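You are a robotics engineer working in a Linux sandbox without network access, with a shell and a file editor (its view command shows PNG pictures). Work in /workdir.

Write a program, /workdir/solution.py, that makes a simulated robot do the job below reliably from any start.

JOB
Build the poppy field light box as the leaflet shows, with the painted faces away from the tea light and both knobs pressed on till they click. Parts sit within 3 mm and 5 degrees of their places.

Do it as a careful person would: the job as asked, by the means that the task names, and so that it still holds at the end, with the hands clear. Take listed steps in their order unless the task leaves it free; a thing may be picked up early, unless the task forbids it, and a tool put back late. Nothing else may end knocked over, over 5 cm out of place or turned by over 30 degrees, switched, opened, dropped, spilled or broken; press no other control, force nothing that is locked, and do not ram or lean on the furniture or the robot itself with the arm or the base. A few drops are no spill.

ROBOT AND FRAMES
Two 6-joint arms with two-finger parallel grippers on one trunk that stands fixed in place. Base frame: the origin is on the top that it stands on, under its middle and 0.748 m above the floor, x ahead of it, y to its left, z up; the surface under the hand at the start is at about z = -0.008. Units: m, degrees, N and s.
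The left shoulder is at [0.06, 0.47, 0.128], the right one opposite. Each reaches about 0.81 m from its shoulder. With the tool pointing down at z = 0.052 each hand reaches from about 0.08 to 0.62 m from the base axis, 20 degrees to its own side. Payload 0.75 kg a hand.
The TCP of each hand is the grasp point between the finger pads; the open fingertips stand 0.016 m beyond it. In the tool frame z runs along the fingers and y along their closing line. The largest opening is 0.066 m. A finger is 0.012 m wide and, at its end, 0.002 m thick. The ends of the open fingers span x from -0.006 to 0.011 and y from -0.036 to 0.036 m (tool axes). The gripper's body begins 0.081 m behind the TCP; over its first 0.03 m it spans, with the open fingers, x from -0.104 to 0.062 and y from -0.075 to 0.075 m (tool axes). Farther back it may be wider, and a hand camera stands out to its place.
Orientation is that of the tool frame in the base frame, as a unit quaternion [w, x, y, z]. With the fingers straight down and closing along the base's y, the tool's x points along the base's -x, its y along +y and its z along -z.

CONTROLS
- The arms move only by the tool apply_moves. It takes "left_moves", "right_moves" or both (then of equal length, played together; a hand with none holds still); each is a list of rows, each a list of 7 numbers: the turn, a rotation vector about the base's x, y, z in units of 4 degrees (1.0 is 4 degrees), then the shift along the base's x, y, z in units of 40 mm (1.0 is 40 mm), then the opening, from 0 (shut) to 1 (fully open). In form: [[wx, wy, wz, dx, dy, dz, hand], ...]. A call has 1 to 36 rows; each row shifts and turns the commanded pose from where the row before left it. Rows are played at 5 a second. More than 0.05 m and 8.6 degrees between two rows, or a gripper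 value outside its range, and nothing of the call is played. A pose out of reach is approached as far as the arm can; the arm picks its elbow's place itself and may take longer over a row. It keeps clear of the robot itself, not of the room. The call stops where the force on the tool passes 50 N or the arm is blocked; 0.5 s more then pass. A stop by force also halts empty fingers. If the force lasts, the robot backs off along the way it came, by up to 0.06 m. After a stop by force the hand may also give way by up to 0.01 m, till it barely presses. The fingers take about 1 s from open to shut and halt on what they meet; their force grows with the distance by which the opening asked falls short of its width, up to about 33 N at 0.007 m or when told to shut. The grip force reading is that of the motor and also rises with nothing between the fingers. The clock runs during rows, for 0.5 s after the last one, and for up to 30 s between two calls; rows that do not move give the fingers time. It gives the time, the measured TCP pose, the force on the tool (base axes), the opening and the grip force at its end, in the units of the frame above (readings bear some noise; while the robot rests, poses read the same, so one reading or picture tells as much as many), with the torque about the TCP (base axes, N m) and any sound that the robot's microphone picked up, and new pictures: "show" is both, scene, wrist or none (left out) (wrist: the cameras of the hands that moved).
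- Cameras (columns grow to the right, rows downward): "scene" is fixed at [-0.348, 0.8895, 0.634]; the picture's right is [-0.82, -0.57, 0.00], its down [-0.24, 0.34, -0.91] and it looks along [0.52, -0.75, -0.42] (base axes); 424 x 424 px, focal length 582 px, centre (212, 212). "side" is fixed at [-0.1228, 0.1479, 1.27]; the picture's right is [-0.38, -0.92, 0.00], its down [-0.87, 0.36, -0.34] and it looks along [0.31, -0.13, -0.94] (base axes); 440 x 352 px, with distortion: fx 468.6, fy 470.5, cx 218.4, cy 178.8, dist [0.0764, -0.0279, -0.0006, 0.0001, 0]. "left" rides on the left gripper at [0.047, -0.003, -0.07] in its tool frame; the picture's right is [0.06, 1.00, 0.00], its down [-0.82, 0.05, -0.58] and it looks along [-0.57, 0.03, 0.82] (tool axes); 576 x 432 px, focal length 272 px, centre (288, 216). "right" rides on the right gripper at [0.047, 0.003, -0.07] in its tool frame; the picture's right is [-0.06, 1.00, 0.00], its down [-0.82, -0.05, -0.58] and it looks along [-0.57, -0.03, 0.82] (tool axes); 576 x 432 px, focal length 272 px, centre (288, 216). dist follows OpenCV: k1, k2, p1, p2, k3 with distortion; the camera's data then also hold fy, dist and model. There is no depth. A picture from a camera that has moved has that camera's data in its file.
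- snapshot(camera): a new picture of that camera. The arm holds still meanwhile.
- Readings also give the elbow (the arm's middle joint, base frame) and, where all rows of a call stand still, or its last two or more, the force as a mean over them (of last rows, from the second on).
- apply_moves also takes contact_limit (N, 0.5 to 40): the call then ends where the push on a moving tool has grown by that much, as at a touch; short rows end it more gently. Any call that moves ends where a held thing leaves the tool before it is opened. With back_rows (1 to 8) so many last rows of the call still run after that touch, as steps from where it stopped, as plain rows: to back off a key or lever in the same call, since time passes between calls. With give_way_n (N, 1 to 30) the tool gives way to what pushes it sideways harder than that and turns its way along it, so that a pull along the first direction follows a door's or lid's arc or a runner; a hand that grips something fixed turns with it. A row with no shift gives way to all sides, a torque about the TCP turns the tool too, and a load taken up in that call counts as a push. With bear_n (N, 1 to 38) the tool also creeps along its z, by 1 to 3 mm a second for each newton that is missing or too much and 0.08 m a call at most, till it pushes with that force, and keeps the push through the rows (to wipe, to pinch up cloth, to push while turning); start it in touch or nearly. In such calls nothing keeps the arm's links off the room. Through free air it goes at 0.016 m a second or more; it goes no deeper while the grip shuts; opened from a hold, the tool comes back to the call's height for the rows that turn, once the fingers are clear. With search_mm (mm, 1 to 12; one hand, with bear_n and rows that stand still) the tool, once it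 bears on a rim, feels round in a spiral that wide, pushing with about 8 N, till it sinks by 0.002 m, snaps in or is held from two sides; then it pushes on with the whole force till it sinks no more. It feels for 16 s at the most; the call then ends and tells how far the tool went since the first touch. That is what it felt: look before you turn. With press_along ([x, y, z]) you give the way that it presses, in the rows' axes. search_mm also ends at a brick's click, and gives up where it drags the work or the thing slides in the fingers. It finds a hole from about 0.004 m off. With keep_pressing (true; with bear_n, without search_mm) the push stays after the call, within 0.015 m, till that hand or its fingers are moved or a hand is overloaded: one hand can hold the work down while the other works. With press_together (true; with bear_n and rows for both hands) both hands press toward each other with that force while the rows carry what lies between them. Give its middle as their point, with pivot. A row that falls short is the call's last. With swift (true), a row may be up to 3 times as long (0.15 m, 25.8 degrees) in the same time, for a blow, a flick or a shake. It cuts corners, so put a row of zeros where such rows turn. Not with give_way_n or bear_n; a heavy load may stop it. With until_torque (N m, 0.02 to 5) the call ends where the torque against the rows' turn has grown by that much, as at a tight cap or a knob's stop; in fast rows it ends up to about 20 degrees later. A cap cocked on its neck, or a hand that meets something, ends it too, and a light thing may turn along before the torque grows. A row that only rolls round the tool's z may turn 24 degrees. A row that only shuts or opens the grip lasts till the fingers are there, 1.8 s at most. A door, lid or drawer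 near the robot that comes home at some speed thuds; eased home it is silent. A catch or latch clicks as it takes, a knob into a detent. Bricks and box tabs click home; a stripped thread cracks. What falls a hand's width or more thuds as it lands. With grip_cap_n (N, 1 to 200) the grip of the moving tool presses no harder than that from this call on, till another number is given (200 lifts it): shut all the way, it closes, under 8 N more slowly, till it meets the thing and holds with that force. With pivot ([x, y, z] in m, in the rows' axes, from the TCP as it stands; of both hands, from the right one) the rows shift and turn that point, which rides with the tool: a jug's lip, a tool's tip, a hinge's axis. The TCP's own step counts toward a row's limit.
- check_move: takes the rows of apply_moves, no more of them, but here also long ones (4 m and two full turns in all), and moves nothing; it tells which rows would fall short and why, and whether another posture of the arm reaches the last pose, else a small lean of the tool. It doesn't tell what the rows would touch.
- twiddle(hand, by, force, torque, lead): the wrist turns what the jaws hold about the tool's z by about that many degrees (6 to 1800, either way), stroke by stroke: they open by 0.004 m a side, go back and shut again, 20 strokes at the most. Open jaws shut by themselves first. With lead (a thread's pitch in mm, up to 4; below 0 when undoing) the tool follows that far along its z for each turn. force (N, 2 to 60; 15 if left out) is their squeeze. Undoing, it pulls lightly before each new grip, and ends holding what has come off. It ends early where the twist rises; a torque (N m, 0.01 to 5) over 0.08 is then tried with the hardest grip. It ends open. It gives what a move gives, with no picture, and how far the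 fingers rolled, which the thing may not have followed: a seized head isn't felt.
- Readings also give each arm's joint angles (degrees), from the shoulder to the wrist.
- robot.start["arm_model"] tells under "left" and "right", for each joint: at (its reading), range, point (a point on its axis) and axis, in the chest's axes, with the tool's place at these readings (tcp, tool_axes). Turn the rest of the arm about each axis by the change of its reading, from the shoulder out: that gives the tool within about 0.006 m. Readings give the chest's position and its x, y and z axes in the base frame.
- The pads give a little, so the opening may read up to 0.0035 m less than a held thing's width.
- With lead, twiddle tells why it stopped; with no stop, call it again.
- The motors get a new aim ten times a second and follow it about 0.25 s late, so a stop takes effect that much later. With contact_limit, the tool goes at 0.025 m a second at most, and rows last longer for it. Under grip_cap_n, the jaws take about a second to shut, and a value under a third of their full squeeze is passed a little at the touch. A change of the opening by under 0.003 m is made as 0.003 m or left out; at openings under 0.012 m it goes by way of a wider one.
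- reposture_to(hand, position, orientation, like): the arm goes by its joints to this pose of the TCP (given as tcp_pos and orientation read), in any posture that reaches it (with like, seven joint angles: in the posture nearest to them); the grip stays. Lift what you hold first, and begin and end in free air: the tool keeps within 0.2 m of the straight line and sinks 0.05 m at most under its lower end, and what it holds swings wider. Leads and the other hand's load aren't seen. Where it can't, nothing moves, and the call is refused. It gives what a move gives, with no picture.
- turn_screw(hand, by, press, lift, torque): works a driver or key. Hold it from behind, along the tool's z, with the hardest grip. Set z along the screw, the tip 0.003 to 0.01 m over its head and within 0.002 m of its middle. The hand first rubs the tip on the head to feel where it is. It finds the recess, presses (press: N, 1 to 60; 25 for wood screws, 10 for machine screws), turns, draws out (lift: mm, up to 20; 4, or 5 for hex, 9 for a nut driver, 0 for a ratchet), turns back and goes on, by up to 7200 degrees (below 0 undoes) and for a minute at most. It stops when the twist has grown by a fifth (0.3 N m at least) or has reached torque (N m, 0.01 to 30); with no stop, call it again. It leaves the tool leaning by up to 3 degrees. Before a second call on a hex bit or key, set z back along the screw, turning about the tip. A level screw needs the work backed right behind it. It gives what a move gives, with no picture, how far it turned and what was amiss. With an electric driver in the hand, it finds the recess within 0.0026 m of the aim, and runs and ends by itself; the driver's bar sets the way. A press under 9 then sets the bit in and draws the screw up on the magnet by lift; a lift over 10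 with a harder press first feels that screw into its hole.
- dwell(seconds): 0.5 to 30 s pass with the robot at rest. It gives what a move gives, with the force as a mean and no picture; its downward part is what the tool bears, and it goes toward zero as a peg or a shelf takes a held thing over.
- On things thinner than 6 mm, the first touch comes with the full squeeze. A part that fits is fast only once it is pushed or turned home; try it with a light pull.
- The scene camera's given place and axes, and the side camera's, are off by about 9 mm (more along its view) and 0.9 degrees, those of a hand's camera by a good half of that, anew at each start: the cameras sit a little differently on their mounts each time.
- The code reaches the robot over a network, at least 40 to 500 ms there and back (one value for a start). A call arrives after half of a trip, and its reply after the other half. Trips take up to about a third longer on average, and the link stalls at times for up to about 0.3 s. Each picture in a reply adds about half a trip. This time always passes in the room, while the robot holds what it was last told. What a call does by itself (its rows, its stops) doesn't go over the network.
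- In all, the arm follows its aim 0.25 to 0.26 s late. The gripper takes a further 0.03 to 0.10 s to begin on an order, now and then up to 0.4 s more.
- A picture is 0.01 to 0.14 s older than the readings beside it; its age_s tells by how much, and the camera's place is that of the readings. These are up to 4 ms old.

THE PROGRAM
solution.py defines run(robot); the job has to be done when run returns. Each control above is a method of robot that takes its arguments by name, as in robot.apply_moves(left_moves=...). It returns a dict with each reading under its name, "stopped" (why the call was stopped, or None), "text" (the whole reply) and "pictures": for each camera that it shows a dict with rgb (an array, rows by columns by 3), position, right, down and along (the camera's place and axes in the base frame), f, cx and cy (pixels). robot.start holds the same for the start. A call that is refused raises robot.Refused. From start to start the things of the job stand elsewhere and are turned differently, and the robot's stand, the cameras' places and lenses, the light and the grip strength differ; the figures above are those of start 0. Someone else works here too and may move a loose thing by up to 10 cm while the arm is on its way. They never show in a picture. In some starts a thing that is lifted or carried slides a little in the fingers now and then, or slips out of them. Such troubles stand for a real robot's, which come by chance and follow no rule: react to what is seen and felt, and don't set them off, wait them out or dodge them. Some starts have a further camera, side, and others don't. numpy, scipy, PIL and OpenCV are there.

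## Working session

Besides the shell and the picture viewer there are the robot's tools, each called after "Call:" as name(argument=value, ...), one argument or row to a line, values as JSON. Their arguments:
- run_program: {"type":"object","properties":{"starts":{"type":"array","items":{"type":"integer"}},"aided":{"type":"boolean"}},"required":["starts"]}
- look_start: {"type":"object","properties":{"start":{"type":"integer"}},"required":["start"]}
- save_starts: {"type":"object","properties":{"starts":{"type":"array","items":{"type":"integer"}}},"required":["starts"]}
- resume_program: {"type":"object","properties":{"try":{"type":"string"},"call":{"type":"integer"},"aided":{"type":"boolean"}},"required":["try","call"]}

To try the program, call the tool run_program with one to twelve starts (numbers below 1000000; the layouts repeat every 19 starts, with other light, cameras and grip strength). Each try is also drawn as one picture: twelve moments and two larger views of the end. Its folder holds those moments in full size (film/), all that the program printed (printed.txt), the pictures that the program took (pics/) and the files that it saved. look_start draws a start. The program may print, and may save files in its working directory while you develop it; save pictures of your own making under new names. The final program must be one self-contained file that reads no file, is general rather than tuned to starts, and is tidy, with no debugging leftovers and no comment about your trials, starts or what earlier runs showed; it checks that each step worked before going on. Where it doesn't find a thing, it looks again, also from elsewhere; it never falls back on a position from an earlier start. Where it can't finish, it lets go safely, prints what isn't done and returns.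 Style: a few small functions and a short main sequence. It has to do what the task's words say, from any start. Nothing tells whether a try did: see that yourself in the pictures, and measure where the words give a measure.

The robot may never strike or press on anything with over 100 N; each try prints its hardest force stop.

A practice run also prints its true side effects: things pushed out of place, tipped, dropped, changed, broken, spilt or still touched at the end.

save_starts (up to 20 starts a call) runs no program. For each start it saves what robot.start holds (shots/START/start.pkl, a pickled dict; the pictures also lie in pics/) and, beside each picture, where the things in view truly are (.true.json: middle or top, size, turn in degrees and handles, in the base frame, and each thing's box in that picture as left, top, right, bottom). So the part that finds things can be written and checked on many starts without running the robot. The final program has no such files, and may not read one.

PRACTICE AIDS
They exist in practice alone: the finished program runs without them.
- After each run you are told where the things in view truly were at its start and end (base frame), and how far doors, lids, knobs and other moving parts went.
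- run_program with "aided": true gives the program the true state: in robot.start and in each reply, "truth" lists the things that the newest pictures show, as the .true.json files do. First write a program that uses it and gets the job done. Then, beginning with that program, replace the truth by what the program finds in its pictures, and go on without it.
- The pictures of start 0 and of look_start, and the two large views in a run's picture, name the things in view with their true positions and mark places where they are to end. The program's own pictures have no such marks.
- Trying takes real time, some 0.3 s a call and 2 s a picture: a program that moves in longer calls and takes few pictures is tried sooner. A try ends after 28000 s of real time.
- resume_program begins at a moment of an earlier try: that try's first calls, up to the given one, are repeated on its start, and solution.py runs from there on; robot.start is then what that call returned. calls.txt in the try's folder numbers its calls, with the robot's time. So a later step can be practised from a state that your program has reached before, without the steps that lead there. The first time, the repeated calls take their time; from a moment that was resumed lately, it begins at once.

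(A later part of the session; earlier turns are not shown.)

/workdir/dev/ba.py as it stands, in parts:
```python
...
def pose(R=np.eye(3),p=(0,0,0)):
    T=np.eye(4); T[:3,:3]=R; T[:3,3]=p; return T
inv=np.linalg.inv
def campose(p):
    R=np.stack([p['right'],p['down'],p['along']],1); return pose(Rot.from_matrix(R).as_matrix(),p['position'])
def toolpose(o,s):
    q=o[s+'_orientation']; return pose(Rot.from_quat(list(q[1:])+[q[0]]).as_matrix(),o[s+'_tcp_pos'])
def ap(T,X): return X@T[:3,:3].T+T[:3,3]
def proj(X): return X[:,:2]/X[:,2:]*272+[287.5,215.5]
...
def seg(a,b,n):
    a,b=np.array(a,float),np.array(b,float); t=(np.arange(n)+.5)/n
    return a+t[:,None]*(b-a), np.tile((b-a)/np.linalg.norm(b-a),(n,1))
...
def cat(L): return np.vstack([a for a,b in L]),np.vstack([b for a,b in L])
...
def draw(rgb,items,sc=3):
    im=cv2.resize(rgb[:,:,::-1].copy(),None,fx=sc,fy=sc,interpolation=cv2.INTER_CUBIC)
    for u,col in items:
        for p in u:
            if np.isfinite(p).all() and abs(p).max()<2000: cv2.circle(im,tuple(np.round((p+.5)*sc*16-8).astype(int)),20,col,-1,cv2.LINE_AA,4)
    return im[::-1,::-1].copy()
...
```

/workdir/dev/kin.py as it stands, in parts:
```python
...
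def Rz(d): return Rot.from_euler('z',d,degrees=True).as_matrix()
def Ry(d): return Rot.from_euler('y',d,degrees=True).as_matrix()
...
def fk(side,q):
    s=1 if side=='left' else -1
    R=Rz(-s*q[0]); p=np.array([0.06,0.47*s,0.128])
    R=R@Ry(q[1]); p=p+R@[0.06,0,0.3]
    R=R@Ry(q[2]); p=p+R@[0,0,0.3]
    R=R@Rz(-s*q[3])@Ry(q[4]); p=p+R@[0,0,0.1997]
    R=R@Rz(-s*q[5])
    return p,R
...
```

View /workdir/dev/m.png

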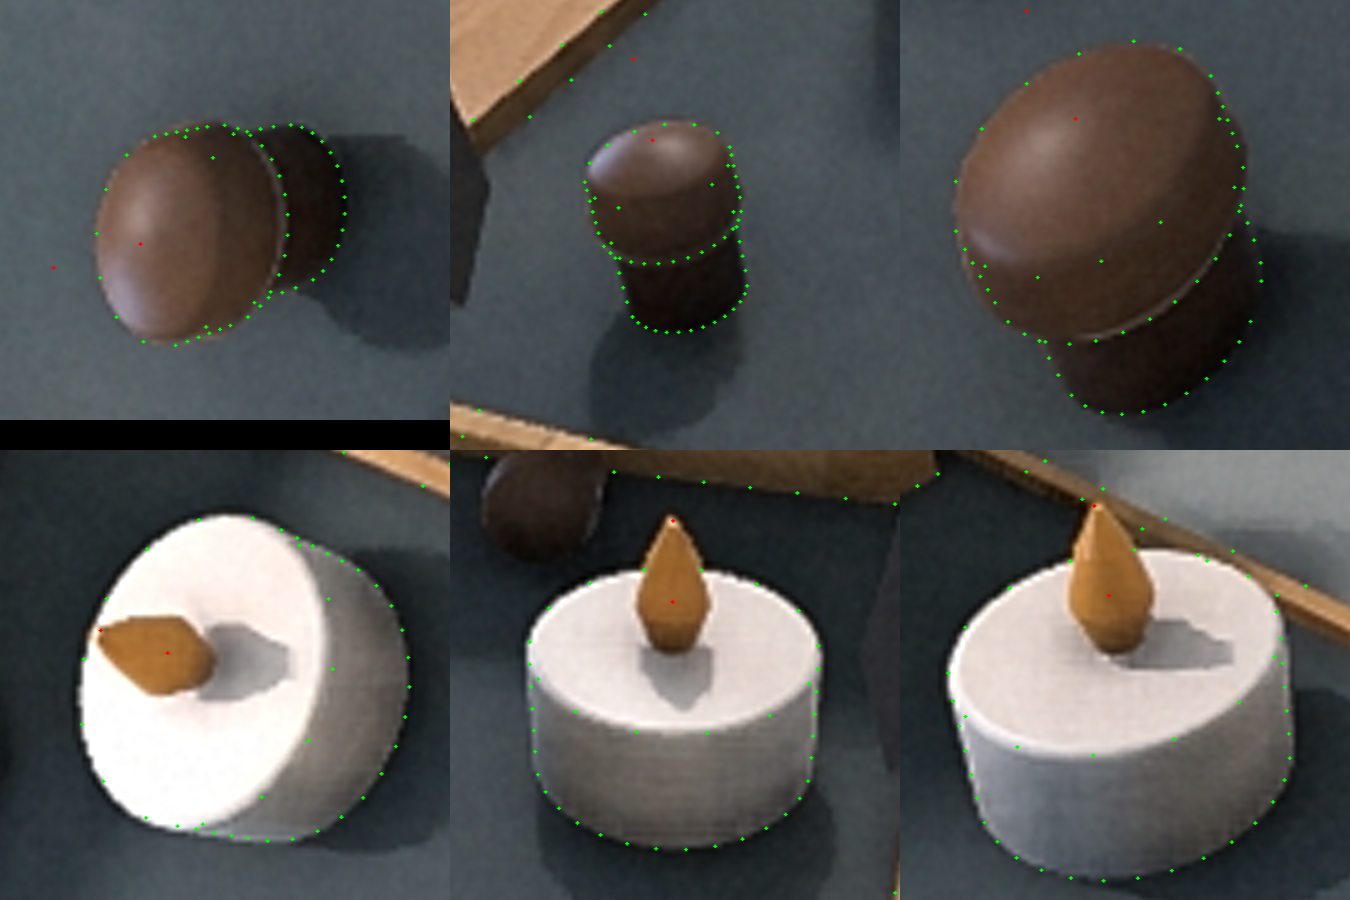

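```bash
cd /workdir/dev; cat > an6.py <<'E'
from ba import *
V,par=pickle.load(open('Vknob.pkl','rb')); VB=pickle.load(open('Vbase.pkl','rb'))
W=pose(Rz(-88),[0.293,-0.215,-0.008]); B=pose(Rz(-85),[0.262,0.016,-0.008]); F=pose(Rz(-89),[0.532,0.031,-0.008])
ims=[]
for v,T in[(V[1],W),(V[2],W),(V[9],W),(VB[0],B),(VB[5],B),(VB[3],B)]:
    items=[]
    for th,col in((25,(0,255,0)),(30,(0,0,255))):
        y1=-.0965+.265*np.tan(np.radians(th)); c=[[-.21,-.0965,0],[.21,-.0965,0],[.21,y1,.265],[-.21,y1,.265]]
        P,D=cat([seg(c[i],c[(i+1)%4],40) for i in range(4)]); X=ap(v['T']@inv(T)@F,P); items.append((proj(X[X[:,2]>.02]),col))
    ims.append(draw(v['rgb'],items,1))
cv2.imwrite('m.png',np.vstack([np.hstack(ims[:3]),np.hstack(ims[3:])]))
E
python an6.py
```

```text
(no output)
```

View /workdir/dev/m.png

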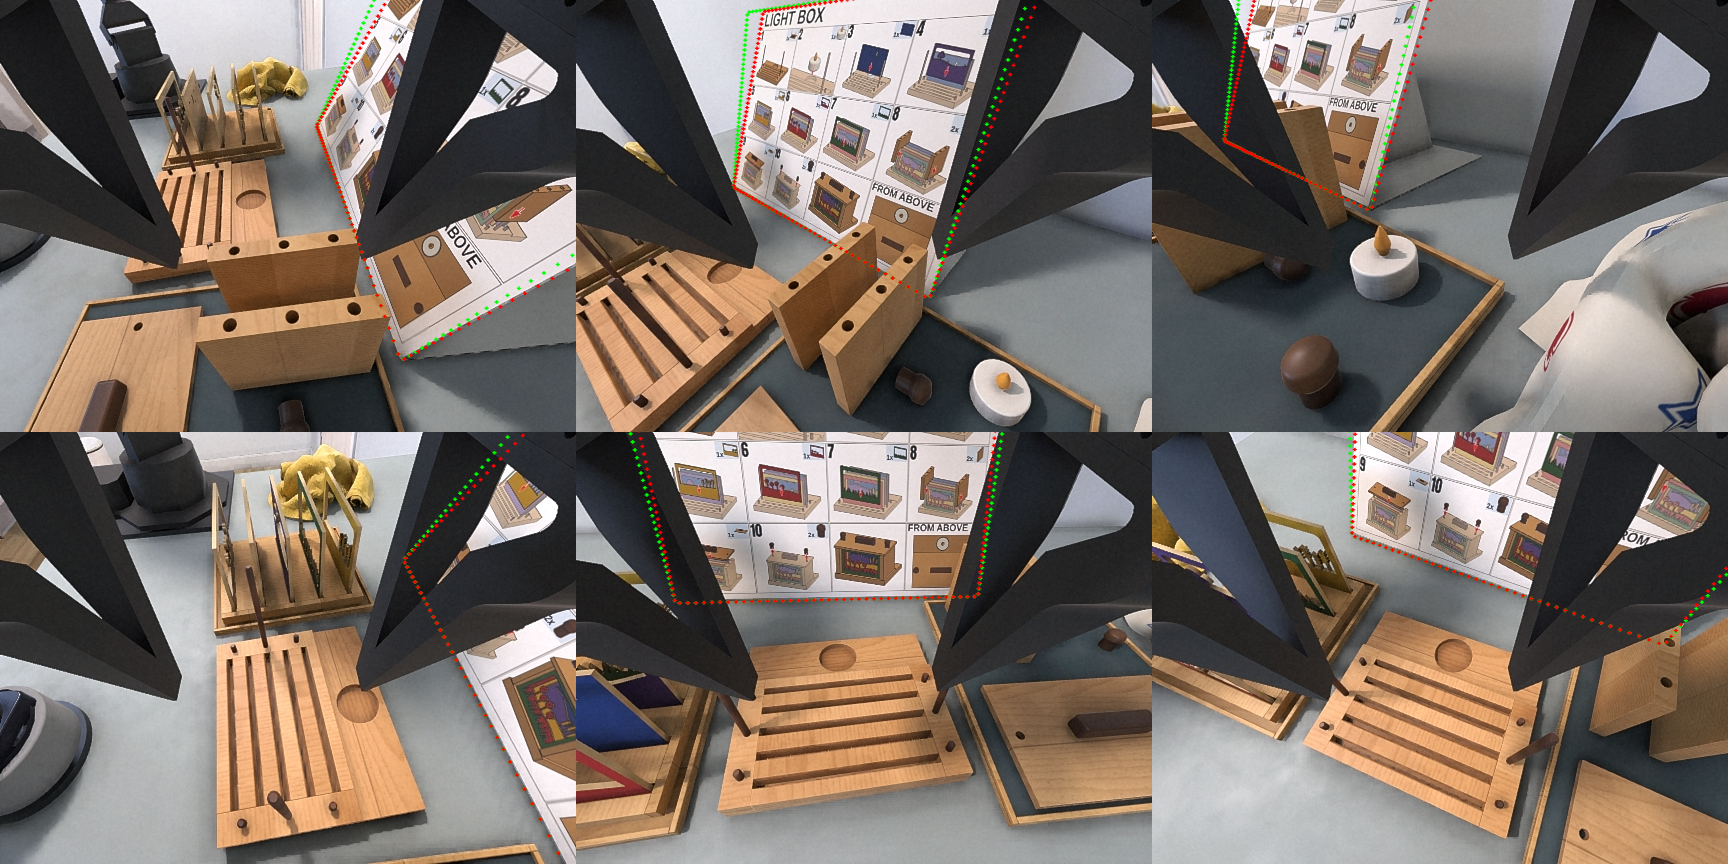

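```bash
cd /workdir/dev; df -h /workdir | tail -1; python - <<'E'
from ba import *
np.set_printoptions(linewidth=200,suppress=True)
S=set()
for n in range(19):
    d=pickle.load(open(f'/workdir/shots/{n}/start.pkl','rb'))
    for s in('left','right'):
        p=d['pictures'][s]; X=inv(toolpose(d,s))@campose(p); S.add((s,p['f'],p['cx'],p['cy'],p['rgb'].shape,tuple(sorted(p)),tuple((X[:3,3]*1000).round(0))))
for s in S: print(s)
L=pickle.load(open('/workdir/runs/005_start0/log.pkl','rb'))
R=[];Q=[]
for t,o in L[1:145]:
    T=toolpose(o,'left'); qj=np.array(o['left_joint angles'])[[0,1,3,4,5,6]]
    def res(q):
        p,Rm=fk('left',q); e=np.array([.06,.47,.128])+Rz(-q[0])@Ry(q[1])@[.06,0,.3]
        return np.r_[(p-T[:3,3])*1e3/.05,(e-o['left_elbow'])*1e3/.05,Rot.from_matrix(Rm@T[:3,:3].T).as_rotvec(degrees=True)/.04,(q-qj)/.04]
    s=least_squares(res,qj); R.append(s.fun*np.r_[[.05]*6,[.04]*9]); Q.append(s.x)
R=np.array(R); print(R.mean(0).round(3)); print(R.std(0).round(3)); Q=np.array(Q)
print(Q[:32,3].round(2)); print(np.diff(Q[64:96],axis=0).T.round(2)[[0,1,2,4]]); print(np.diff(Q[:32],axis=0).T.round(2)[[0,1,2,5]])
E
grep -h -i -E "short|reach|stop" ../runs/00[34]*/printed.txt ../runs/00[34]*/calls.txt | head; python - <<'E'
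import pickle
L=pickle.load(open('/workdir/runs/004_start0/log.pkl','rb'))
ks=set()
for t,o in L:
    for l in o['text'].split('\n'):
        k=l.split(':')[0]
        if k not in ks and not k.startswith(('left_','right_')): ks.add(k); print(l[:300])
E
```

```text
/dev/vda        252G  1.7G   80G   3% /
('right', 272.0, 288.0, 216.0, (432, 576, 3), ('age_s', 'along', 'cx', 'cy', 'down', 'f', 'position', 'rgb', 'right'), (np.float64(48.0), np.float64(2.0), np.float64(-70.0)))
('left', 272.0, 288.0, 216.0, (432, 576, 3), ('age_s', 'along', 'cx', 'cy', 'down', 'f', 'position', 'rgb', 'right'), (np.float64(47.0), np.float64(-2.0), np.float64(-71.0)))
('left', 272.0, 288.0, 216.0, (432, 576, 3), ('age_s', 'along', 'cx', 'cy', 'down', 'f', 'position', 'rgb', 'right'), (np.float64(47.0), np.float64(-2.0), np.float64(-70.0)))
('right', 272.0, 288.0, 216.0, (432, 576, 3), ('age_s', 'along', 'cx', 'cy', 'down', 'f', 'position', 'rgb', 'right'), (np.float64(47.0), np.float64(3.0), np.float64(-70.0)))
('right', 272.0, 288.0, 216.0, (432, 576, 3), ('age_s', 'along', 'cx', 'cy', 'down', 'f', 'position', 'rgb', 'right'), (np.float64(48.0), np.float64(3.0), np.float64(-70.0)))
[-0.004 -0.011  0.035  0.09  -0.135  0.081  0.035  0.015 -0.025 -0.005 -0.091  0.099 -0.017 -0.021  0.025]
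[0.052 0.049 0.041 0.164 0.186 0.238 0.06  0.069 0.032 0.039 0.055 0.069 0.057 0.067 0.032]
[1.21 1.18 1.05 1.02 1.08 1.14 1.08 1.08 1.06 1.09 1.08 1.19 1.1  1.03 0.97 1.05 1.05 1.07 0.96 1.01 1.07 1.02 1.12 1.06 1.06 1.02 1.01 1.06 1.17 1.19 1.08 1.11]
[[ 0.01  0.01 -0.02  0.01 -0.01 -0.01  0.01 -0.   -0.12  0.02  0.04 -0.01  0.01 -0.01  0.    0.01  0.   -0.02  0.    0.01  0.01 -0.02  0.01  0.   -0.   -0.    0.02  0.   -0.01 -0.    0.01]
 [-0.01  0.   -0.   -0.01  0.01  0.    0.   -0.   -0.12 -0.01 -0.11 -0.01  0.    0.    0.   -0.01  0.   -0.01  0.    0.    0.   -0.   -0.01  0.    0.01 -0.01  0.02 -0.01  0.   -0.01 -0.  ]
 [ 0.   -0.13 -0.73 -0.17 -0.24 -0.48 -0.27 -0.07  0.08  0.23  0.79  0.28  0.32  0.28  0.42  0.57  0.05  0.46  0.16  0.44  0.16  0.57  0.11  0.    0.    0.   -0.26 -0.32 -0.56 -0.42 -0.34]
 [ 0.35  0.3   0.49  0.31  0.3   0.41  0.32  0.07 -0.33 -0.33 -0.61 -0.37 -0.32 -0.32 -0.4  -0.57 -0.12 -0.39 -0.36 -0.47 -0.32 -0.47 -0.16  0.    0.15  0.28  0.31  0.47  0.48  0.39  0.36]]
[[-0.03 -0.2  -0.26 -0.28 -0.15 -0.24 -0.23  0.01  0.04  0.24  0.16  0.25  0.25  0.33  0.05  0.29  0.2   0.27  0.2   0.23  0.18  0.1   0.39  0.   -0.04 -0.26 -0.27 -0.31 -0.28 -0.06 -0.34]
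 [ 0.    0.25  0.23  0.08  0.26  0.32  0.08  0.09  0.   -0.05  0.1  -0.05 -0.05 -0.04 -0.01 -0.02 -0.09 -0.16 -0.21 -0.28 -0.07 -0.13 -0.34  0.   -0.    0.03  0.03 -0.06  0.06  0.   -0.02]
 [-0.01 -0.43 -0.44 -0.18 -0.21 -0.56 -0.11 -0.11 -0.    0.19  0.08  0.36  0.17  0.51  0.32  0.35  0.21  0.24  0.38  0.28  0.17  0.32  0.5   0.   -0.   -0.03 -0.33 -0.28 -0.4  -0.24 -0.34]
 [-0.14 -0.24 -0.15 -0.24 -0.13 -0.27 -0.22  0.01  0.07  0.22  0.23  0.17  0.23  0.23  0.15  0.3   0.2   0.24  0.25  0.21  0.19  0.09  0.27  0.   -0.07 -0.23 -0.15 -0.31 -0.24 -0.13 -0.4 ]]
right cmd [ 0.1824 -0.2596  0.17  ] err [18.1 -7.9  3.6] rot [ 0.72  1.71 17.25] f [ 0.5  0.  -0.1] w 0.066 stopped in row 6 (right hand): the arm was blocked (upper arm on something outside); the commanded pose is now the measured one t 80.4
right cmd [ 0.1771 -0.217   0.17  ] err [ 39.5 -55.8  -0.1] rot [-1.09  5.42 45.36] f [-0.6  0.3 -1.9] w 0.066 stopped in row 4 (right hand): the arm was blocked (upper arm on something outside); the commanded pose is now the measured one t 84.5
clock: 0.0
chest position: [0.0001, 0.0001, 0.128]
chest axes: [[1.0, -0.0005, 0.0], [0.0005, 1.0, 0.0], [0.0, 0.0, 1.0]]
right joints allow a turn about the tool's z of: [190.0, -150.0]
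the right upper arm leant on something, up to 10 N
hardest press of base, trunk or arm so far: 46 N
stops so far: 1
left joints allow a turn about the tool's z of: [220.0, -120.0]
```

```bash
cd /workdir/dev; python - <<'E'
from ba import *
np.set_printoptions(linewidth=200,suppress=True)
L=pickle.load(open('/workdir/runs/005_start0/log.pkl','rb'))
for sp,se in((.1,.2),(.2,.2),(.3,.3)):
  R=[];Q=[]
  for t,o in L[1:145]:
    T=toolpose(o,'left'); qj=np.array(o['left_joint angles'])[[0,1,3,4,5,6]]
    def res(q):
        p,Rm=fk('left',q); e=np.array([.06,.47,.128])+Rz(-q[0])@Ry(q[1])@[.06,0,.3]
        return np.r_[(p-T[:3,3])*1e3/sp,(e-o['left_elbow'])*1e3/se,Rot.from_matrix(Rm@T[:3,:3].T).as_rotvec(degrees=True)/.035,(q-qj)/.03]
    s=least_squares(res,qj); R.append(s.fun*np.r_[[sp]*3,[se]*3,[.035]*3,[.03]*6]); Q.append(s.x)
  R=np.array(R); print(R.mean(0).round(3)); print(R.std(0).round(3)); Q=np.array(Q); print(Q[:96,3].std(),Q[64:96,0].std())
for t,o in L[66:84]: print(o['left_tcp_pos'],o['left_elbow'],o['left_joint angles'],o['left_orientation'],o['chest position'],o['chest axes'][0],o['right_tcp_pos'])
E
```

```text
[ 0.065 -0.141  0.03   0.175 -0.283 -0.057  0.039  0.029 -0.025 -0.011 -0.051  0.033 -0.006  0.014  0.018]
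[0.051 0.069 0.046 0.25  0.272 0.295 0.036 0.036 0.03  0.025 0.028 0.023 0.022 0.021 0.022]
0.02107451759519185 0.023159849629000792
[ 0.116 -0.241  0.073  0.188 -0.306 -0.079  0.018  0.019 -0.025 -0.012 -0.044  0.014 -0.006  0.003  0.018]
[0.119 0.123 0.116 0.241 0.26  0.288 0.03  0.034 0.027 0.021 0.027 0.018 0.023 0.018 0.02 ]
0.021529505352124337 0.01923912038800297
[ 0.155 -0.3    0.035  0.212 -0.349 -0.119  0.013  0.017 -0.024 -0.013 -0.032  0.001 -0.006 -0.002  0.017]
[0.16  0.146 0.15  0.253 0.279 0.303 0.027 0.032 0.025 0.017 0.021 0.016 0.023 0.017 0.019]
0.022135712904896514 0.01643020837765987
[0.2487, 0.02, 0.1413] [0.137, 0.29, 0.3629] [66.8, 28.5, 0.0, 65.8, 1.1, 87.7, -18.5] [-0.019, 0.677, 0.736, -0.001] [0.0001, 0.0001, 0.128] [1.0, 0.0, 0.0] [0.2504, -0.2486, 0.2509]
[0.2482, 0.0204, 0.142] [0.137, 0.29, 0.3629] [66.8, 28.5, 0.0, 65.6, 1.1, 88.0, -18.5] [-0.02, 0.676, 0.736, -0.001] [0.0001, 0.0001, 0.128] [1.0, 0.0, 0.0] [0.2504, -0.2486, 0.2509]
[0.2489, 0.0195, 0.1458] [0.137, 0.29, 0.3629] [66.8, 28.5, 0.0, 64.9, 1.1, 88.5, -18.5] [-0.018, 0.677, 0.736, -0.002] [0.0001, 0.0001, 0.128] [1.0, 0.0, 0.0] [0.2504, -0.2486, 0.2509]
[0.2486, 0.0199, 0.1468] [0.137, 0.29, 0.3629] [66.8, 28.5, 0.0, 64.7, 1.1, 88.7, -18.5] [-0.019, 0.677, 0.736, -0.001] [0.0001, 0.0001, 0.128] [1.0, 0.0, 0.0] [0.2504, -0.2486, 0.2509]
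[0.2484, 0.0199, 0.148] [0.137, 0.29, 0.3629] [66.8, 28.5, 0.0, 64.5, 1.1, 89.1, -18.5] [-0.02, 0.677, 0.736, -0.002] [0.0001, 0.0001, 0.128] [1.0, 0.0, 0.0] [0.2504, -0.2486, 0.2509]
[0.2489, 0.0197, 0.1505] [0.137, 0.29, 0.3629] [66.8, 28.5, 0.0, 64.0, 1.1, 89.5, -18.5] [-0.019, 0.677, 0.736, -0.001] [0.0001, 0.0001, 0.128] [1.0, 0.0, 0.0] [0.2504, -0.2486, 0.2509]
[0.2486, 0.0197, 0.1519] [0.137, 0.29, 0.3629] [66.8, 28.5, 0.0, 63.7, 1.1, 89.8, -18.5] [-0.02, 0.677, 0.736, -0.001] [0.0001, 0.0001, 0.128] [1.0, 0.0, 0.0] [0.2504, -0.2486, 0.2509]
[0.2486, 0.0197, 0.1523] [0.137, 0.29, 0.3629] [66.8, 28.5, 0.0, 63.7, 1.1, 89.9, -18.5] [-0.02, 0.677, 0.736, -0.001] [0.0001, 0.0001, 0.128] [1.0, 0.0, 0.0] [0.2504, -0.2486, 0.2509]
[0.2495, 0.0191, 0.1528] [0.1372, 0.2911, 0.3631] [66.8, 28.5, 0.0, 63.6, 1.1, 89.7, -18.5] [-0.018, 0.677, 0.736, -0.003] [0.0001, 0.0001, 0.128] [1.0, 0.0, 0.0] [0.2504, -0.2486, 0.2509]
[0.2495, 0.0188, 0.1517] [0.1372, 0.2911, 0.3631] [66.8, 28.5, 0.0, 63.9, 1.1, 89.4, -18.5] [-0.016, 0.677, 0.736, -0.003] [0.0001, 0.0001, 0.128] [1.0, 0.0, 0.0] [0.2504, -0.2487, 0.2509]
[0.2491, 0.0195, 0.1485] [0.1368, 0.2911, 0.364] [66.8, 28.4, 0.0, 64.6, 1.1, 88.8, -18.5] [-0.018, 0.677, 0.736, -0.003] [0.0001, 0.0001, 0.128] [1.0, 0.0, 0.0] [0.2504, -0.2487, 0.2509]
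[0.2494, 0.0194, 0.1471] [0.1368, 0.2911, 0.364] [66.8, 28.4, 0.0, 64.9, 1.1, 88.4, -18.5] [-0.017, 0.677, 0.736, -0.003] [0.0001, 0.0001, 0.128] [1.0, 0.0, 0.0] [0.2504, -0.2487, 0.2509]
[0.2492, 0.0194, 0.1454] [0.1368, 0.2911, 0.364] [66.8, 28.4, 0.0, 65.2, 1.1, 88.1, -18.5] [-0.017, 0.677, 0.736, -0.003] [0.0001, 0.0001, 0.128] [1.0, 0.0, 0.0] [0.2504, -0.2487, 0.2509]
[0.2493, 0.0194, 0.1439] [0.1368, 0.2911, 0.364] [66.8, 28.4, 0.0, 65.5, 1.1, 87.8, -18.5] [-0.017, 0.677, 0.736, -0.003] [0.0001, 0.0001, 0.128] [1.0, 0.0, 0.0] [0.2504, -0.2487, 0.2509]
[0.2492, 0.0196, 0.1417] [0.1368, 0.2911, 0.364] [66.8, 28.4, 0.0, 65.9, 1.1, 87.4, -18.5] [-0.017, 0.677, 0.736, -0.003] [0.0001, 0.0001, 0.128] [1.0, 0.0, 0.0] [0.2504, -0.2487, 0.2509]
[0.249, 0.0198, 0.1388] [0.1368, 0.2911, 0.364] [66.8, 28.4, 0.0, 66.5, 1.1, 86.8, -18.5] [-0.017, 0.677, 0.736, -0.003] [0.0001, 0.0001, 0.128] [1.0, 0.0, 0.0] [0.2504, -0.2487, 0.2509]
[0.2491, 0.0196, 0.1385] [0.1368, 0.2911, 0.364] [66.8, 28.4, 0.0, 66.5, 1.1, 86.7, -18.5] [-0.016, 0.677, 0.736, -0.003] [0.0001, 0.0001, 0.128] [1.0, 0.0, 0.0] [0.2504, -0.2487, 0.2509]
[0.2492, 0.0202, 0.1362] [0.1368, 0.2911, 0.364] [66.8, 28.4, 0.0, 67.0, 1.1, 86.3, -18.5] [-0.016, 0.676, 0.737, -0.003] [0.0001, 0.0001, 0.128] [1.0, 0.0, 0.0] [0.2504, -0.2487, 0.2509]
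```

```bash
mkdir -p /workdir/src; cd /workdir/src; cat > a_geom.py <<'E'
"""Builds the poppy field light box with two arms and their hand cameras.

Every part is found by fitting its edges in the hand cameras' pictures. One Kalman filter holds the poses of all
things and the arms' calibration. While one hand fits a part, the other hand's camera watches it.
Lengths are in mm, angles in degrees, poses are 4 x 4 matrices and twists are (rotation in radians, shift).
"""
import itertools

import cv2
import numpy as np
from numpy.linalg import inv, norm
from scipy.spatial import ConvexHull
from scipy.spatial.transform import Rotation

RNG = np.random.default_rng(0)
X, Y, Z = 0, 1, 2


class Trouble(Exception):
    """A step did not work."""


# ---------------------------------------------------------------- poses

def shift(x=0.0, y=0.0, z=0.0):
    pose = np.eye(4)
    pose[:3, 3] = x, y, z
    return pose


def turn(axis, degrees):
    angle = np.radians(degrees)
    pose = np.tile(np.eye(4), np.shape(angle) + (1, 1))
    i, j = (axis + 1) % 3, (axis + 2) % 3
    pose[..., i, i] = pose[..., j, j] = np.cos(angle)
    pose[..., j, i], pose[..., i, j] = np.sin(angle), -np.sin(angle)
    return pose


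def carry(pose, points):
    return points @ pose[..., :3, :3].swapaxes(-1, -2) + pose[..., None, :3, 3]


def pose_of(twist):
    pose = np.tile(np.eye(4), twist.shape[:-1] + (1, 1))
    pose[..., :3, :3], pose[..., :3, 3] = Rotation.from_rotvec(twist[..., :3]).as_matrix(), twist[..., 3:]
    return pose


def twist_of(pose):
    return np.concatenate([Rotation.from_matrix(pose[..., :3, :3]).as_rotvec(), pose[..., :3, 3]], -1)


def adjoint(pose):
    rotation = pose[:3, :3]
    return np.block([[rotation, np.zeros((3, 3))], [np.cross(pose[:3, 3], rotation.T).T, rotation]])


def spread(degrees, mm, about=np.eye(4)):
    """Covariance of a pose that is uncertain by these turns and shifts in the frame `about`."""
    root = adjoint(about) * np.r_[np.radians(degrees) * np.ones(3), np.array(mm) * np.ones(3)]
    return root @ root.T


def unit(vectors):
    return vectors / (norm(vectors, axis=-1, keepdims=True) + 1e-9)


def heading(pose):
    return np.degrees(np.arctan2(pose[1, 0], pose[0, 0]))


DOWN = turn(Y, 180)


# ---------------------------------------------------------------- shapes

def solid(corners):
    """The ten planes (some repeated) that bound a convex solid."""
    return np.resize(np.unique(ConvexHull(corners).equations.round(5), axis=0), (10, 4))


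def block(xs, ys, zs):
    return solid(list(itertools.product(xs, ys, zs)))


def circle(x, y, z, radius, count):
    angle = (np.arange(count) + 0.5) * 2 * np.pi / count
    return np.stack([x + radius * np.cos(angle), y + radius * np.sin(angle), z + 0 * angle], 1)


def post(x, y, zs, radius):
    return solid(np.vstack([circle(x, y, z, radius, 8) for z in zs]))


def line(start, end, step=6):
    """Rows of (point, direction) along an edge."""
    run = np.subtract(end, start)
    count = max(2, round(norm(run) / step))
    return np.c_[start + np.outer((np.arange(count) + 0.5) / count, run), np.tile(unit(run), (count, 1))]


def loop(corners, step=6):
    return np.vstack([line(a, b, step) for a, b in zip(corners, np.roll(corners, 1, 0))])


def frame(xs, ys, z, step=6):
    return loop([(xs[0], ys[0], z), (xs[1], ys[0], z), (xs[1], ys[1], z), (xs[0], ys[1], z)], step)


def box(xs, ys, zs, step=6):
    uprights = [line((x, y, zs[0]), (x, y, zs[1]), step) for x in xs for y in ys]
    return np.vstack([frame(xs, ys, z, step) for z in zs] + uprights)


def ring(x, y, z, radius):
    points = circle(x, y, z, radius, int(np.clip(2 * radius, 10, 30)))
    return np.c_[points, unit(np.cross((0, 0, 1), points - (x, y, z)))]


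def lathe(x, y, profile):
    return np.vstack([circle(x, y, z, radius, 36) for radius, z in profile])


def grid(xs, ys, zs, step=18):
    axes = [np.linspace(a, b, int(np.ceil((b - a) / step)) + 1) for a, b in (xs, ys, zs)]
    return np.array(list(itertools.product(*axes)))


class Shape:
    """Sharp edges, round pieces (seen by their outline), solids that hide and block, points on the skin."""

    def __init__(self, edges, solids, rounds=(), skin=None, colour='wood', core=None):
        self.edges, self.solids, self.rounds = np.vstack(edges), np.array(solids), rounds
        self.skin, self.colour = skin, colour
        self.middle = (self.edges[:, :3].min(0) + self.edges[:, :3].max(0)) / 2
        self.core = core if core is not None else self.middle + 0.6 * (self.edges[::8, :3] - self.middle)

    def outline(self, eye):
        """Edge samples as seen from the eye, hidden ones included."""
        rows = [self.edges]
        for points in self.rounds:
            ray = unit(points.mean(0) - eye)
            across = unit(np.cross(ray, (0.01, 0.02, 1)))
            flat = (points - eye) @ np.stack([across, np.cross(ray, across)], 1) / ((points - eye) @ ray)[:, None]
            rim = points[cv2.convexHull(np.float32(flat * 1000), returnPoints=False)[:, 0]]
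            rim = np.vstack([rim, rim[:1]])
            runs = np.diff(rim, axis=0)
            seen = norm(np.cross(runs, ray), axis=1)
            marks = np.r_[0, np.cumsum(seen)]
            at = np.arange(0.5, marks[-1], np.clip(marks[-1] / 36, 2, 6))
            piece = np.searchsorted(marks, at) - 1
            share = (at - marks[piece]) / seen[piece]
            rows.append(np.c_[rim[piece] + share[:, None] * runs[piece], unit(runs[piece])])
        return np.vstack(rows)


ROD_X, ROD_Y, ROD_TOP, DECK, WALL_TOP, ROOF_TOP, FLOOR = 80, -25, 126, 20, 108.5, 115.5, 6


def base_shape():
    profile = [(-79, 0), (79, 0), (79, 15), (29, 15), (29, DECK), (-79, DECK)]
    edges = [loop([(x, y, z) for y, z in profile]) for x in (-92, 92)]
    edges += [line((-92, y, z), (92, y, z)) for y, z in profile if (y, z) != (29, 15)]
    edges += [frame((-70.8, 70.8), (y - 3.4, y + 3.4), DECK, 12) for y in ROD_Y + 20 * np.arange(-2, 3)]
    edges.append(ring(0, 54, 15, 19.7))
    solids, rounds = [block((-92, 92), (-79, 29), (0, DECK)), block((-92, 92), (0, 79), (0, 15))], []
    for x, (dy, top) in itertools.product((-ROD_X, ROD_X), ((0, ROD_TOP), (-34, DECK + 10), (34, DECK + 10))):
        rounds.append(lathe(x, ROD_Y + dy, [(2.95, DECK), (2.95, top - 1), (1.9, top)]))
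        solids.append(post(x, ROD_Y + dy, (DECK, top - 0.5), 3))
    return Shape(edges, solids, rounds)


def board_shape(x, y, edges=(), solids=(), colour='wood'):
    edges = [box((-x, x), (-y, y), (0, 9.5), 9), frame((4 - x, x - 4), (4 - y, y - 4), 9.5, 9), *edges]
    rims = [block((s * x, s * (x - 4)), (-y, y), (0, 9.5)) for s in (1, -1)]
    rims += [block((-x, x), (s * y, s * (y - 4)), (0, 9.5)) for s in (1, -1)]
    return Shape(edges, [block((-x, x), (-y, y), (0, FLOOR)), *rims, *solids], colour=colour)


def slab_shape(x, y, height, holes=(), colour='wood', edges=(), solids=()):
    size = (-x, x), (-y, y), (0, height)
    edges = [box(*size), *[ring(*hole, height, 3.7) for hole in holes], *edges]
    return Shape(edges, [block(*size), *solids], skin=grid(*size), colour=colour)


def leaflet_shape():
    lean = turn(X, -28)
    edges = [loop(carry(lean, np.array([(-210, 0, 0), (210, 0, 0), (210, 0, 297), (-210, 0, 297)])), 10)]
    sheet = carry(lean, grid((-210, 210), (0, 0), (0, 297), 500))
    return Shape(edges, [solid(np.vstack([sheet, [(-210, 190, 0), (210, 190, 0)]]))], colour='white')


BASE, LEAFLET = base_shape(), leaflet_shape()
TRAY = board_shape(115, 130, colour=None)
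RACK = board_shape(90, 100, [frame((-78, 78), (-88, 88), 17.7, 9)], [block((-78, 78), (-88, 88), (0, 17.7))], None)
PANEL = slab_shape(70, 2, 100, colour=None)
WALL = slab_shape(7, 52, WALL_TOP - DECK, [(0, -34), (0, 0), (0, 34)])
ROOF = slab_shape(92, 54, 7, [(-ROD_X, 0), (ROD_X, 0)], edges=[frame((-33, 33), (-8, 8), 7)],
                  solids=[block((-33, 33), (-8, 8), (7, 24))])
ROOF.rounds = [np.vstack([grid((-33, 33), (-8, 8), (7, 23), 99), grid((-31, 31), (-6, 6), (25, 25), 99)])]
LIGHT = Shape([ring(0, 0, 18.5, 18.6)], [post(0, 0, (0, 18), 19.5), post(0, 0, (18, 33), 4)],
              [lathe(0, 0, [(18.9, 0.3), (18.9, 18)]), lathe(0, 0, [(3, 19), (4.6, 24), (4, 28), (0.4, 37)])],
              lathe(0, 0, [(19, 0), (19, 18)])[::4], 'white', circle(0, 0, 18.5, 13, 12))
KNOB = Shape([np.empty((0, 6)), ring(0, 0, 12.5, 9)], [post(0, 0, (0, 13), 8), post(0, 0, (12.7, 23), 9.6)],
             [lathe(0, 0, [(7.9, 0), (7.9, 14)]), lathe(0, 0, [(9, 12.5), (10, 16.5), (9, 22), (5, 24.4), (1, 25)])],
             lathe(0, 0, [(8, 0), (10, 17), (5, 25)])[::6], 'brown',
             np.vstack([circle(0, 0, z, 3.5, 4) for z in (4, 9, 15, 20)]))
E
cat > b_scene.py <<'E'


# ---------------------------------------------------------------- what is known of the room

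class Body:
    """A frame that hangs on a parent frame. Its error is six numbers of the scene's filter."""

    def __init__(self, scene, name, shape=None, parent=None, local=np.eye(4), covariance=None):
        self.scene, self.name, self.shape, self.known = scene, name, shape, shape is None
        self.slot = slice(6 * len(scene.bodies), 6 * len(scene.bodies) + 6)
        scene.bodies.append(self)
        scene.covariance = np.pad(scene.covariance, (0, 6))
        self.hang(parent, local, np.zeros((6, 6)) if covariance is None else covariance)

    def hang(self, parent, local, covariance):
        self.parent, self.local = parent, local
        self.scene.covariance[self.slot] = self.scene.covariance[:, self.slot] = 0
        self.scene.covariance[self.slot, self.slot] = covariance

    def loosen(self, covariance):
        self.scene.covariance[self.slot, self.slot] += covariance

    def correct(self, error):
        self.local = self.local @ pose_of(error)

    def pose(self):
        return self.parent.pose() @ self.local if self.parent else self.local

    def pose_in(self, other):
        return inv(other.pose()) @ self.pose()

    def jacobian(self):
        """From the filter's errors to this frame's twist in the room."""
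        rows = self.parent.jacobian() if self.parent else np.zeros((6, len(self.scene.covariance)))
        rows[:, self.slot] += adjoint(self.pose())
        return rows

    def rides_on(self, other):
        return self is other or bool(self.parent and self.parent.rides_on(other))


class Scene:
    def __init__(self):
        self.bodies, self.arms, self.covariance = [], [], np.zeros((0, 0))
        self.table = Body(self, 'table', None, None, shift(z=-6), spread(0, (0, 0, 5)))

    def things(self):
        return [body for body in self.bodies if body.shape and body.known]

    def solids(self, without=()):
        planes = [body.shape.solids @ inv(body.pose()) for body in self.things() if body not in without]
        return np.concatenate([np.empty((0, 10, 4)), *planes])

    def correct(self, error):
        for body in self.bodies:
            body.correct(error[body.slot])

    def save(self):
        return [(body.parent, body.local, body.known) for body in self.bodies], self.covariance.copy()

    def restore(self, saved):
        for body, state in zip(self.bodies, saved[0]):
            body.parent, body.local, body.known = state
        self.covariance = saved[1].copy()


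def hidden(points, eye, solids, skin=0.4):
    """Whether the ray from the eye to each point passes through a solid."""
    start = solids @ np.r_[eye, 1] + skin
    rate = solids[..., :3] @ (points - eye).T + 1e-9
    cut = -start[..., None] / rate
    enter, leave = np.where(rate < 0, cut, 0).max(1), np.where(rate > 0, cut, 1).min(1)
    return (np.maximum(enter, 0) < np.minimum(leave, 1)).any(0)


def distance(points, solids):
    """From each point to the nearest solid (a lower bound near its corners)."""
    gaps = points.reshape(-1, 3) @ solids[..., :3].reshape(-1, 3).T + solids[..., 3].ravel()
    return gaps.reshape(*points.shape[:-1], -1, 10).max(-1).min(-1)
E
cat > c_arm.py <<'E'


# ---------------------------------------------------------------- arms

JOINT_AXES = Z, Y, Y, Z, Y, Z
LINKS = [np.eye(4), shift(60, 0, 300), shift(z=300), np.eye(4), shift(z=199.7), np.eye(4)]
LOWEST = np.array([-60, -20, 27, -110, 15, -168])
HIGHEST = np.array([130, 66, 150, 110, 120, 168])
TIP = 16
HAND_BALLS = np.array([(0, y, -96, 22) for y in range(-60, 61, 30)]
                      + [(47, 0, -75, 16), (28, 0, -82, 12), (-45, 0, -130, 25), (-75, 0, -125, 35)]
                      + [(0, 0, z, 36) for z in (-130, -165, -205)])
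HAND_SOLIDS = np.array([block((-22, 22), (-76, 76), (-112, -80)), block((-105, 30), (-28, 28), (-230, -100))])


def finger_size(z):
    """Half the width and the thickness of a finger at a place along the tool."""
    return 6 + 0.37 * (TIP - z), 2 + 0.32 * (TIP - z)


def hand_balls(opening):
    balls = [(x * (half - thick / 2), y * (opening + thick) / 2, z, thick / 2)
             for z in (TIP - 1, 9, 1, -10, -25, -48) for half, thick in [finger_size(z)]
             for x in (-1, 0, 1) for y in (-1, 1)]
    return np.vstack([balls, HAND_BALLS])


def finger_solid(side):
    return solid([(x * (half + 1.5), side * y, z) for z in (TIP + 1, -62) for half, thick in [finger_size(z)]
                  for x in (-1, 1) for y in (0, thick + 1.5)])


FINGERS = {side: finger_solid(side) for side in (1, -1)}


class Arm(Body):
    """An arm's flange. Its six errors in the filter are the offsets of the joint readings, held in `local`."""

    def __init__(self, scene, robot, side):
        super().__init__(scene, side, None, None, np.zeros(6), np.diag(np.square([2, 2, 2, 2, 2, 2])))
        self.robot, self.side, self.sign = robot, side, 1 if side == 'left' else -1
        self.senses = np.array([-self.sign, 1, 1, -self.sign, 1, -self.sign])
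        self.root = shift(60, 470 * self.sign, 128)
        self.tool = Body(scene, side + ' tool', None, self, np.eye(4), WOBBLE)
        self.read(robot.start)
        picture = robot.start['pictures'][side]
        mount = np.eye(4)
        mount[:3, :3] = Rotation.from_matrix(np.array([picture[k] for k in ('right', 'down', 'along')]).T).as_matrix()
        mount[:3, 3] = np.array(picture['position']) * 1000
        self.camera = Body(scene, side + ' camera', None, self.tool, inv(self.links(self.q)[-1]) @ mount,
                           spread(0.5, 3.5))
        self.aim, self.grip, self.looked_from, self.load = self.q, self.opening, self.q, None
        self.sag, self.play = np.zeros(6), np.array([0.2, 0.85, 0.45, 0.25, 0.3, 0.28])
        scene.arms.append(self)

    def links(self, angles):
        """The pose of each joint, the last being the tool's."""
        pose, poses = self.root, []
        for j, axis in enumerate(JOINT_AXES):
            poses.append(pose @ turn(axis, self.senses[j] * angles[..., j]))
            pose = poses[-1] @ LINKS[j]
        return poses

    def screws(self, angles):
        """The twist in the room for one degree of each joint."""
        poses = self.links(angles)
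        axes = np.array([pose[:3, axis] * sense for pose, axis, sense in zip(poses, JOINT_AXES, self.senses)])
        return np.radians(np.c_[axes, np.cross([pose[:3, 3] for pose in poses], axes)].T)

    def correct(self, error):
        self.local = self.local + error

    def pose(self):
        return self.links(self.q + self.local)[-1]

    def jacobian(self):
        rows = np.zeros((6, len(self.scene.covariance)))
        rows[:, self.slot] = self.screws(self.q + self.local)
        return rows

    def tool_at(self, q):
        return self.links(q + self.local)[-1] @ self.tool.local

    def solve(self, tool):
        """The joint readings that bring the tool to these poses; NaN where it is out of reach."""
        flange = inv(self.root) @ tool @ inv(self.tool.local)
        x, y, z = np.moveaxis((flange @ inv(LINKS[4]))[..., :3, 3], -1, 0)
        upper, fore, crank = np.hypot(60, 300), 300, np.arctan2(60, 300)
        far = np.sqrt(x * x + y * y + z * z)
        with np.errstate(invalid='ignore'):
            elbow = np.arccos((far ** 2 - upper ** 2 - fore ** 2) / (2 * upper * fore)) + crank
            raised = np.arccos((far ** 2 + upper ** 2 - fore ** 2) / (2 * upper * far)) + crank
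        angles = list(np.degrees([np.arctan2(y, x), np.arctan2(np.hypot(x, y), z) - raised, elbow]))
        wrist = turn(Y, -angles[1] - angles[2]) @ turn(Z, -angles[0]) @ flange
        angles += list(np.degrees([np.arctan2(wrist[..., 1, 2], wrist[..., 0, 2]),
                                   np.arccos(np.clip(wrist[..., 2, 2], -1, 1)),
                                   np.arctan2(wrist[..., 2, 1], -wrist[..., 2, 0])]))
        return np.stack(angles, -1) * self.senses - self.local

    def read(self, reply):
        """Merges the readings of the joints and of the tool's pose."""
        joints = np.delete(reply[self.side + '_joint angles'], 2)
        pose = shift(*np.multiply(reply[self.side + '_tcp_pos'], 1000))
        pose[:3, :3] = Rotation.from_quat(np.roll(reply[self.side + '_orientation'], -1)).as_matrix()
        tool, noise = self.links(joints)[-1], np.repeat([np.radians(0.035), 0.13], 3)
        rows = np.vstack([adjoint(inv(tool)) @ self.screws(joints) / noise[:, None], np.eye(6) / 0.03])
        self.q = joints + np.linalg.lstsq(rows, np.r_[twist_of(inv(tool) @ pose) / noise, np.zeros(6)], rcond=None)[0]
        self.opening = reply[self.side + '_gripper_width'] * 1000

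    def solids(self):
        fingers = [FINGERS[side] @ shift(y=-side * self.opening / 2) for side in (1, -1)]
        return np.concatenate([fingers, HAND_SOLIDS]) @ inv(self.tool.pose())

    def balls(self, q, opening, load=None):
        """Centres and radii of balls that fill the hand, the arm and the points `load` (tool frame)."""
        poses = self.links(q + self.local)
        balls = hand_balls(opening)
        if load is not None:
            balls = np.vstack([balls, np.c_[load, np.zeros(len(load))]])
        fore = carry(poses[2], np.outer([0, 50, 100, 150, 200, 250], (0, 0, 1)))
        upper = carry(poses[1], np.outer([120, 180, 240, 300], (0, 0, 1)))
        centres = np.concatenate([carry(poses[-1] @ self.tool.local, balls[:, :3]), fore, upper], -2)
        return centres, np.r_[balls[:, 3], [32] * 10]

    def send(self, aims, grip, **options):
        """Commands a row of joint aims. Returns the last reply."""
        poses = self.links(np.array([self.aim, *aims]))[-1]
        turns = Rotation.from_matrix(poses[1:, :3, :3] @ poses[:-1, :3, :3].swapaxes(1, 2)).as_rotvec(degrees=True)
        rows = []
        for row in np.c_[turns / 4, np.diff(poses[:, :3, 3], axis=0) / 40]:
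            parts = int(max(norm(row[:3]) / 2, norm(row[3:]) / 1.2)) + 1
            rows += [[*(row / parts).tolist(), float(grip / 66)]] * parts
        self.aim, self.grip = aims[-1], grip
        for first in range(0, len(rows), 36):
            reply = self.robot.apply_moves(**{self.side + '_moves': rows[first:first + 36]}, **options)
            self.read(reply)
            if reply['stopped'] or 'commanded pose is now the measured' in reply['text']:
                self.aim = self.q
                raise Trouble(f'the {self.side} arm stopped: {reply["stopped"]}')
        return reply

    def follow(self, path, grip=None, free=True):
        """Moves the joint readings along a path. Each joint's aim leads by the play that friction leaves it."""
        start, last, aim, aims = self.q, self.q, self.aim, []
        way, turned_at = np.zeros(6), self.q
        for q in path:
            moves = abs(q - last) > 0.03
            turned_at = np.where(moves & (np.sign(q - last) != way), last, turned_at)
            way, last = np.where(moves, np.sign(q - last), way), np.where(moves, q, last)
            aim = np.where(moves, q + self.sag + way * self.play, aim)
            aims.append(aim)
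        reply = self.send(aims + [aim] * (1 + (len(path) > 6)), self.grip if grip is None else grip)
        if free:
            short, near = last - self.q, abs(last - start).max() < 4
            self.sag = self.sag + abs(way) * short * (0.45 if near else 0.9)
            self.play = np.clip(self.play + way * short * 0.35 * near, 0.05, 1.6)
        return reply

    def squeeze(self, grip, **options):
        return self.send([self.aim] * 3, grip, **options)


WOBBLE = spread(0.08, 0.3)
E
cat > d_vision.py <<'E'


# ---------------------------------------------------------------- vision

class View:
    """A picture of a hand camera, with maps of its edges and colours."""

    def __init__(self, arm, picture):
        self.arm, self.camera, self.focal = arm, arm.camera, picture['f']
        self.centre = np.array([picture['cx'], picture['cy']]) - 0.5
        self.rgb = np.float32(picture['rgb'])
        self.size = np.array(self.rgb.shape[1::-1])
        self.cache = {}

    def pixels(self, points):
        return points[..., :2] / np.maximum(points[..., 2:], 1) * self.focal + self.centre

    def edge_maps(self, blur):
        """For eight directions, how strongly an edge across that direction stands out."""
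        if blur not in self.cache:
            soft = cv2.GaussianBlur(np.sqrt(self.rgb + 8) * 20, (0, 0), 0.8)
            gx, gy = cv2.Sobel(soft, -1, 1, 0) / 8, cv2.Sobel(soft, -1, 0, 1) / 8
            xx, xy, yy = (gx * gx).sum(2), (gx * gy).sum(2), (gy * gy).sum(2)
            maps = []
            for angle in np.arange(8) * np.pi / 8:
                c, s = np.float32([np.cos(angle), np.sin(angle)])
                power = xx * c * c + 2 * xy * c * s + yy * s * s
                edge = power / (power + 30) * (power / (xx + yy + 0.01)) ** 5
                maps.append(cv2.GaussianBlur(cv2.dilate(edge, np.ones((int(blur) * 2 - 1,) * 2)), (0, 0), blur * 0.7))
            self.cache[blur] = np.array(maps) - 0.7 * cv2.blur(np.mean(maps, 0), (25, 25))
        return self.cache[blur]

    def colour_map(self, colour):
        if colour not in self.cache:
            r, g, b = cv2.split(cv2.GaussianBlur(self.rgb, (0, 0), 1) + 5)
            warm, red = (r - b) / (r + b), (r - g) / (r + g)
            test = {'wood': np.minimum((warm - 0.1) / 0.08, (r - 55) / 25),
                    'brown': np.minimum(np.minimum((red - 0.02) / 0.04, (warm + 0.02) / 0.05), (135 - g) / 35),
                    'white': np.minimum((0.14 - abs(warm)) / 0.06, (g - 110) / 50)}[colour]
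            self.cache[colour] = np.clip(test, 0, 1)
        return self.cache[colour]

    def lookup(self, maps, pixels, *layer):
        x, y = np.moveaxis(np.clip(pixels + 0.5, 0, self.size - 1).astype(int), -1, 0)
        return maps[(*layer, y, x)] * ((pixels > 0) & (pixels < self.size - 1)).all(-1)

    def inside(self, points):
        pixels = self.pixels(points)
        return (points[:, 2] > 25) & (pixels > 5).all(1) & (pixels < self.size - 6).all(1)

    def edges_of(self, body, camera=None, solids=None):
        """The body's edge samples that this camera sees."""
        pose, camera = body.pose(), self.camera.pose() if camera is None else camera
        rows = body.shape.outline((inv(pose) @ camera)[:3, 3])
        rows = rows[self.inside(carry(inv(camera) @ pose, rows[:, :3]))]
        return rows[~hidden(carry(pose, rows[:, :3]), camera[:3, 3], screens(body.scene) if solids is None else solids)]

    def core_of(self, body):
        pose, camera, points = body.pose(), self.camera.pose(), body.shape.core
        points = points[self.inside(carry(inv(camera) @ pose, points))]
        return points[~hidden(carry(pose, points), camera[:3, 3], screens(body.scene, [body]))]

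    def slopes(self, seen, rows):
        """Pixels and normals of edge samples, and their shift along the normal for each twist of the body."""
        points = carry(seen, rows[:, :3])
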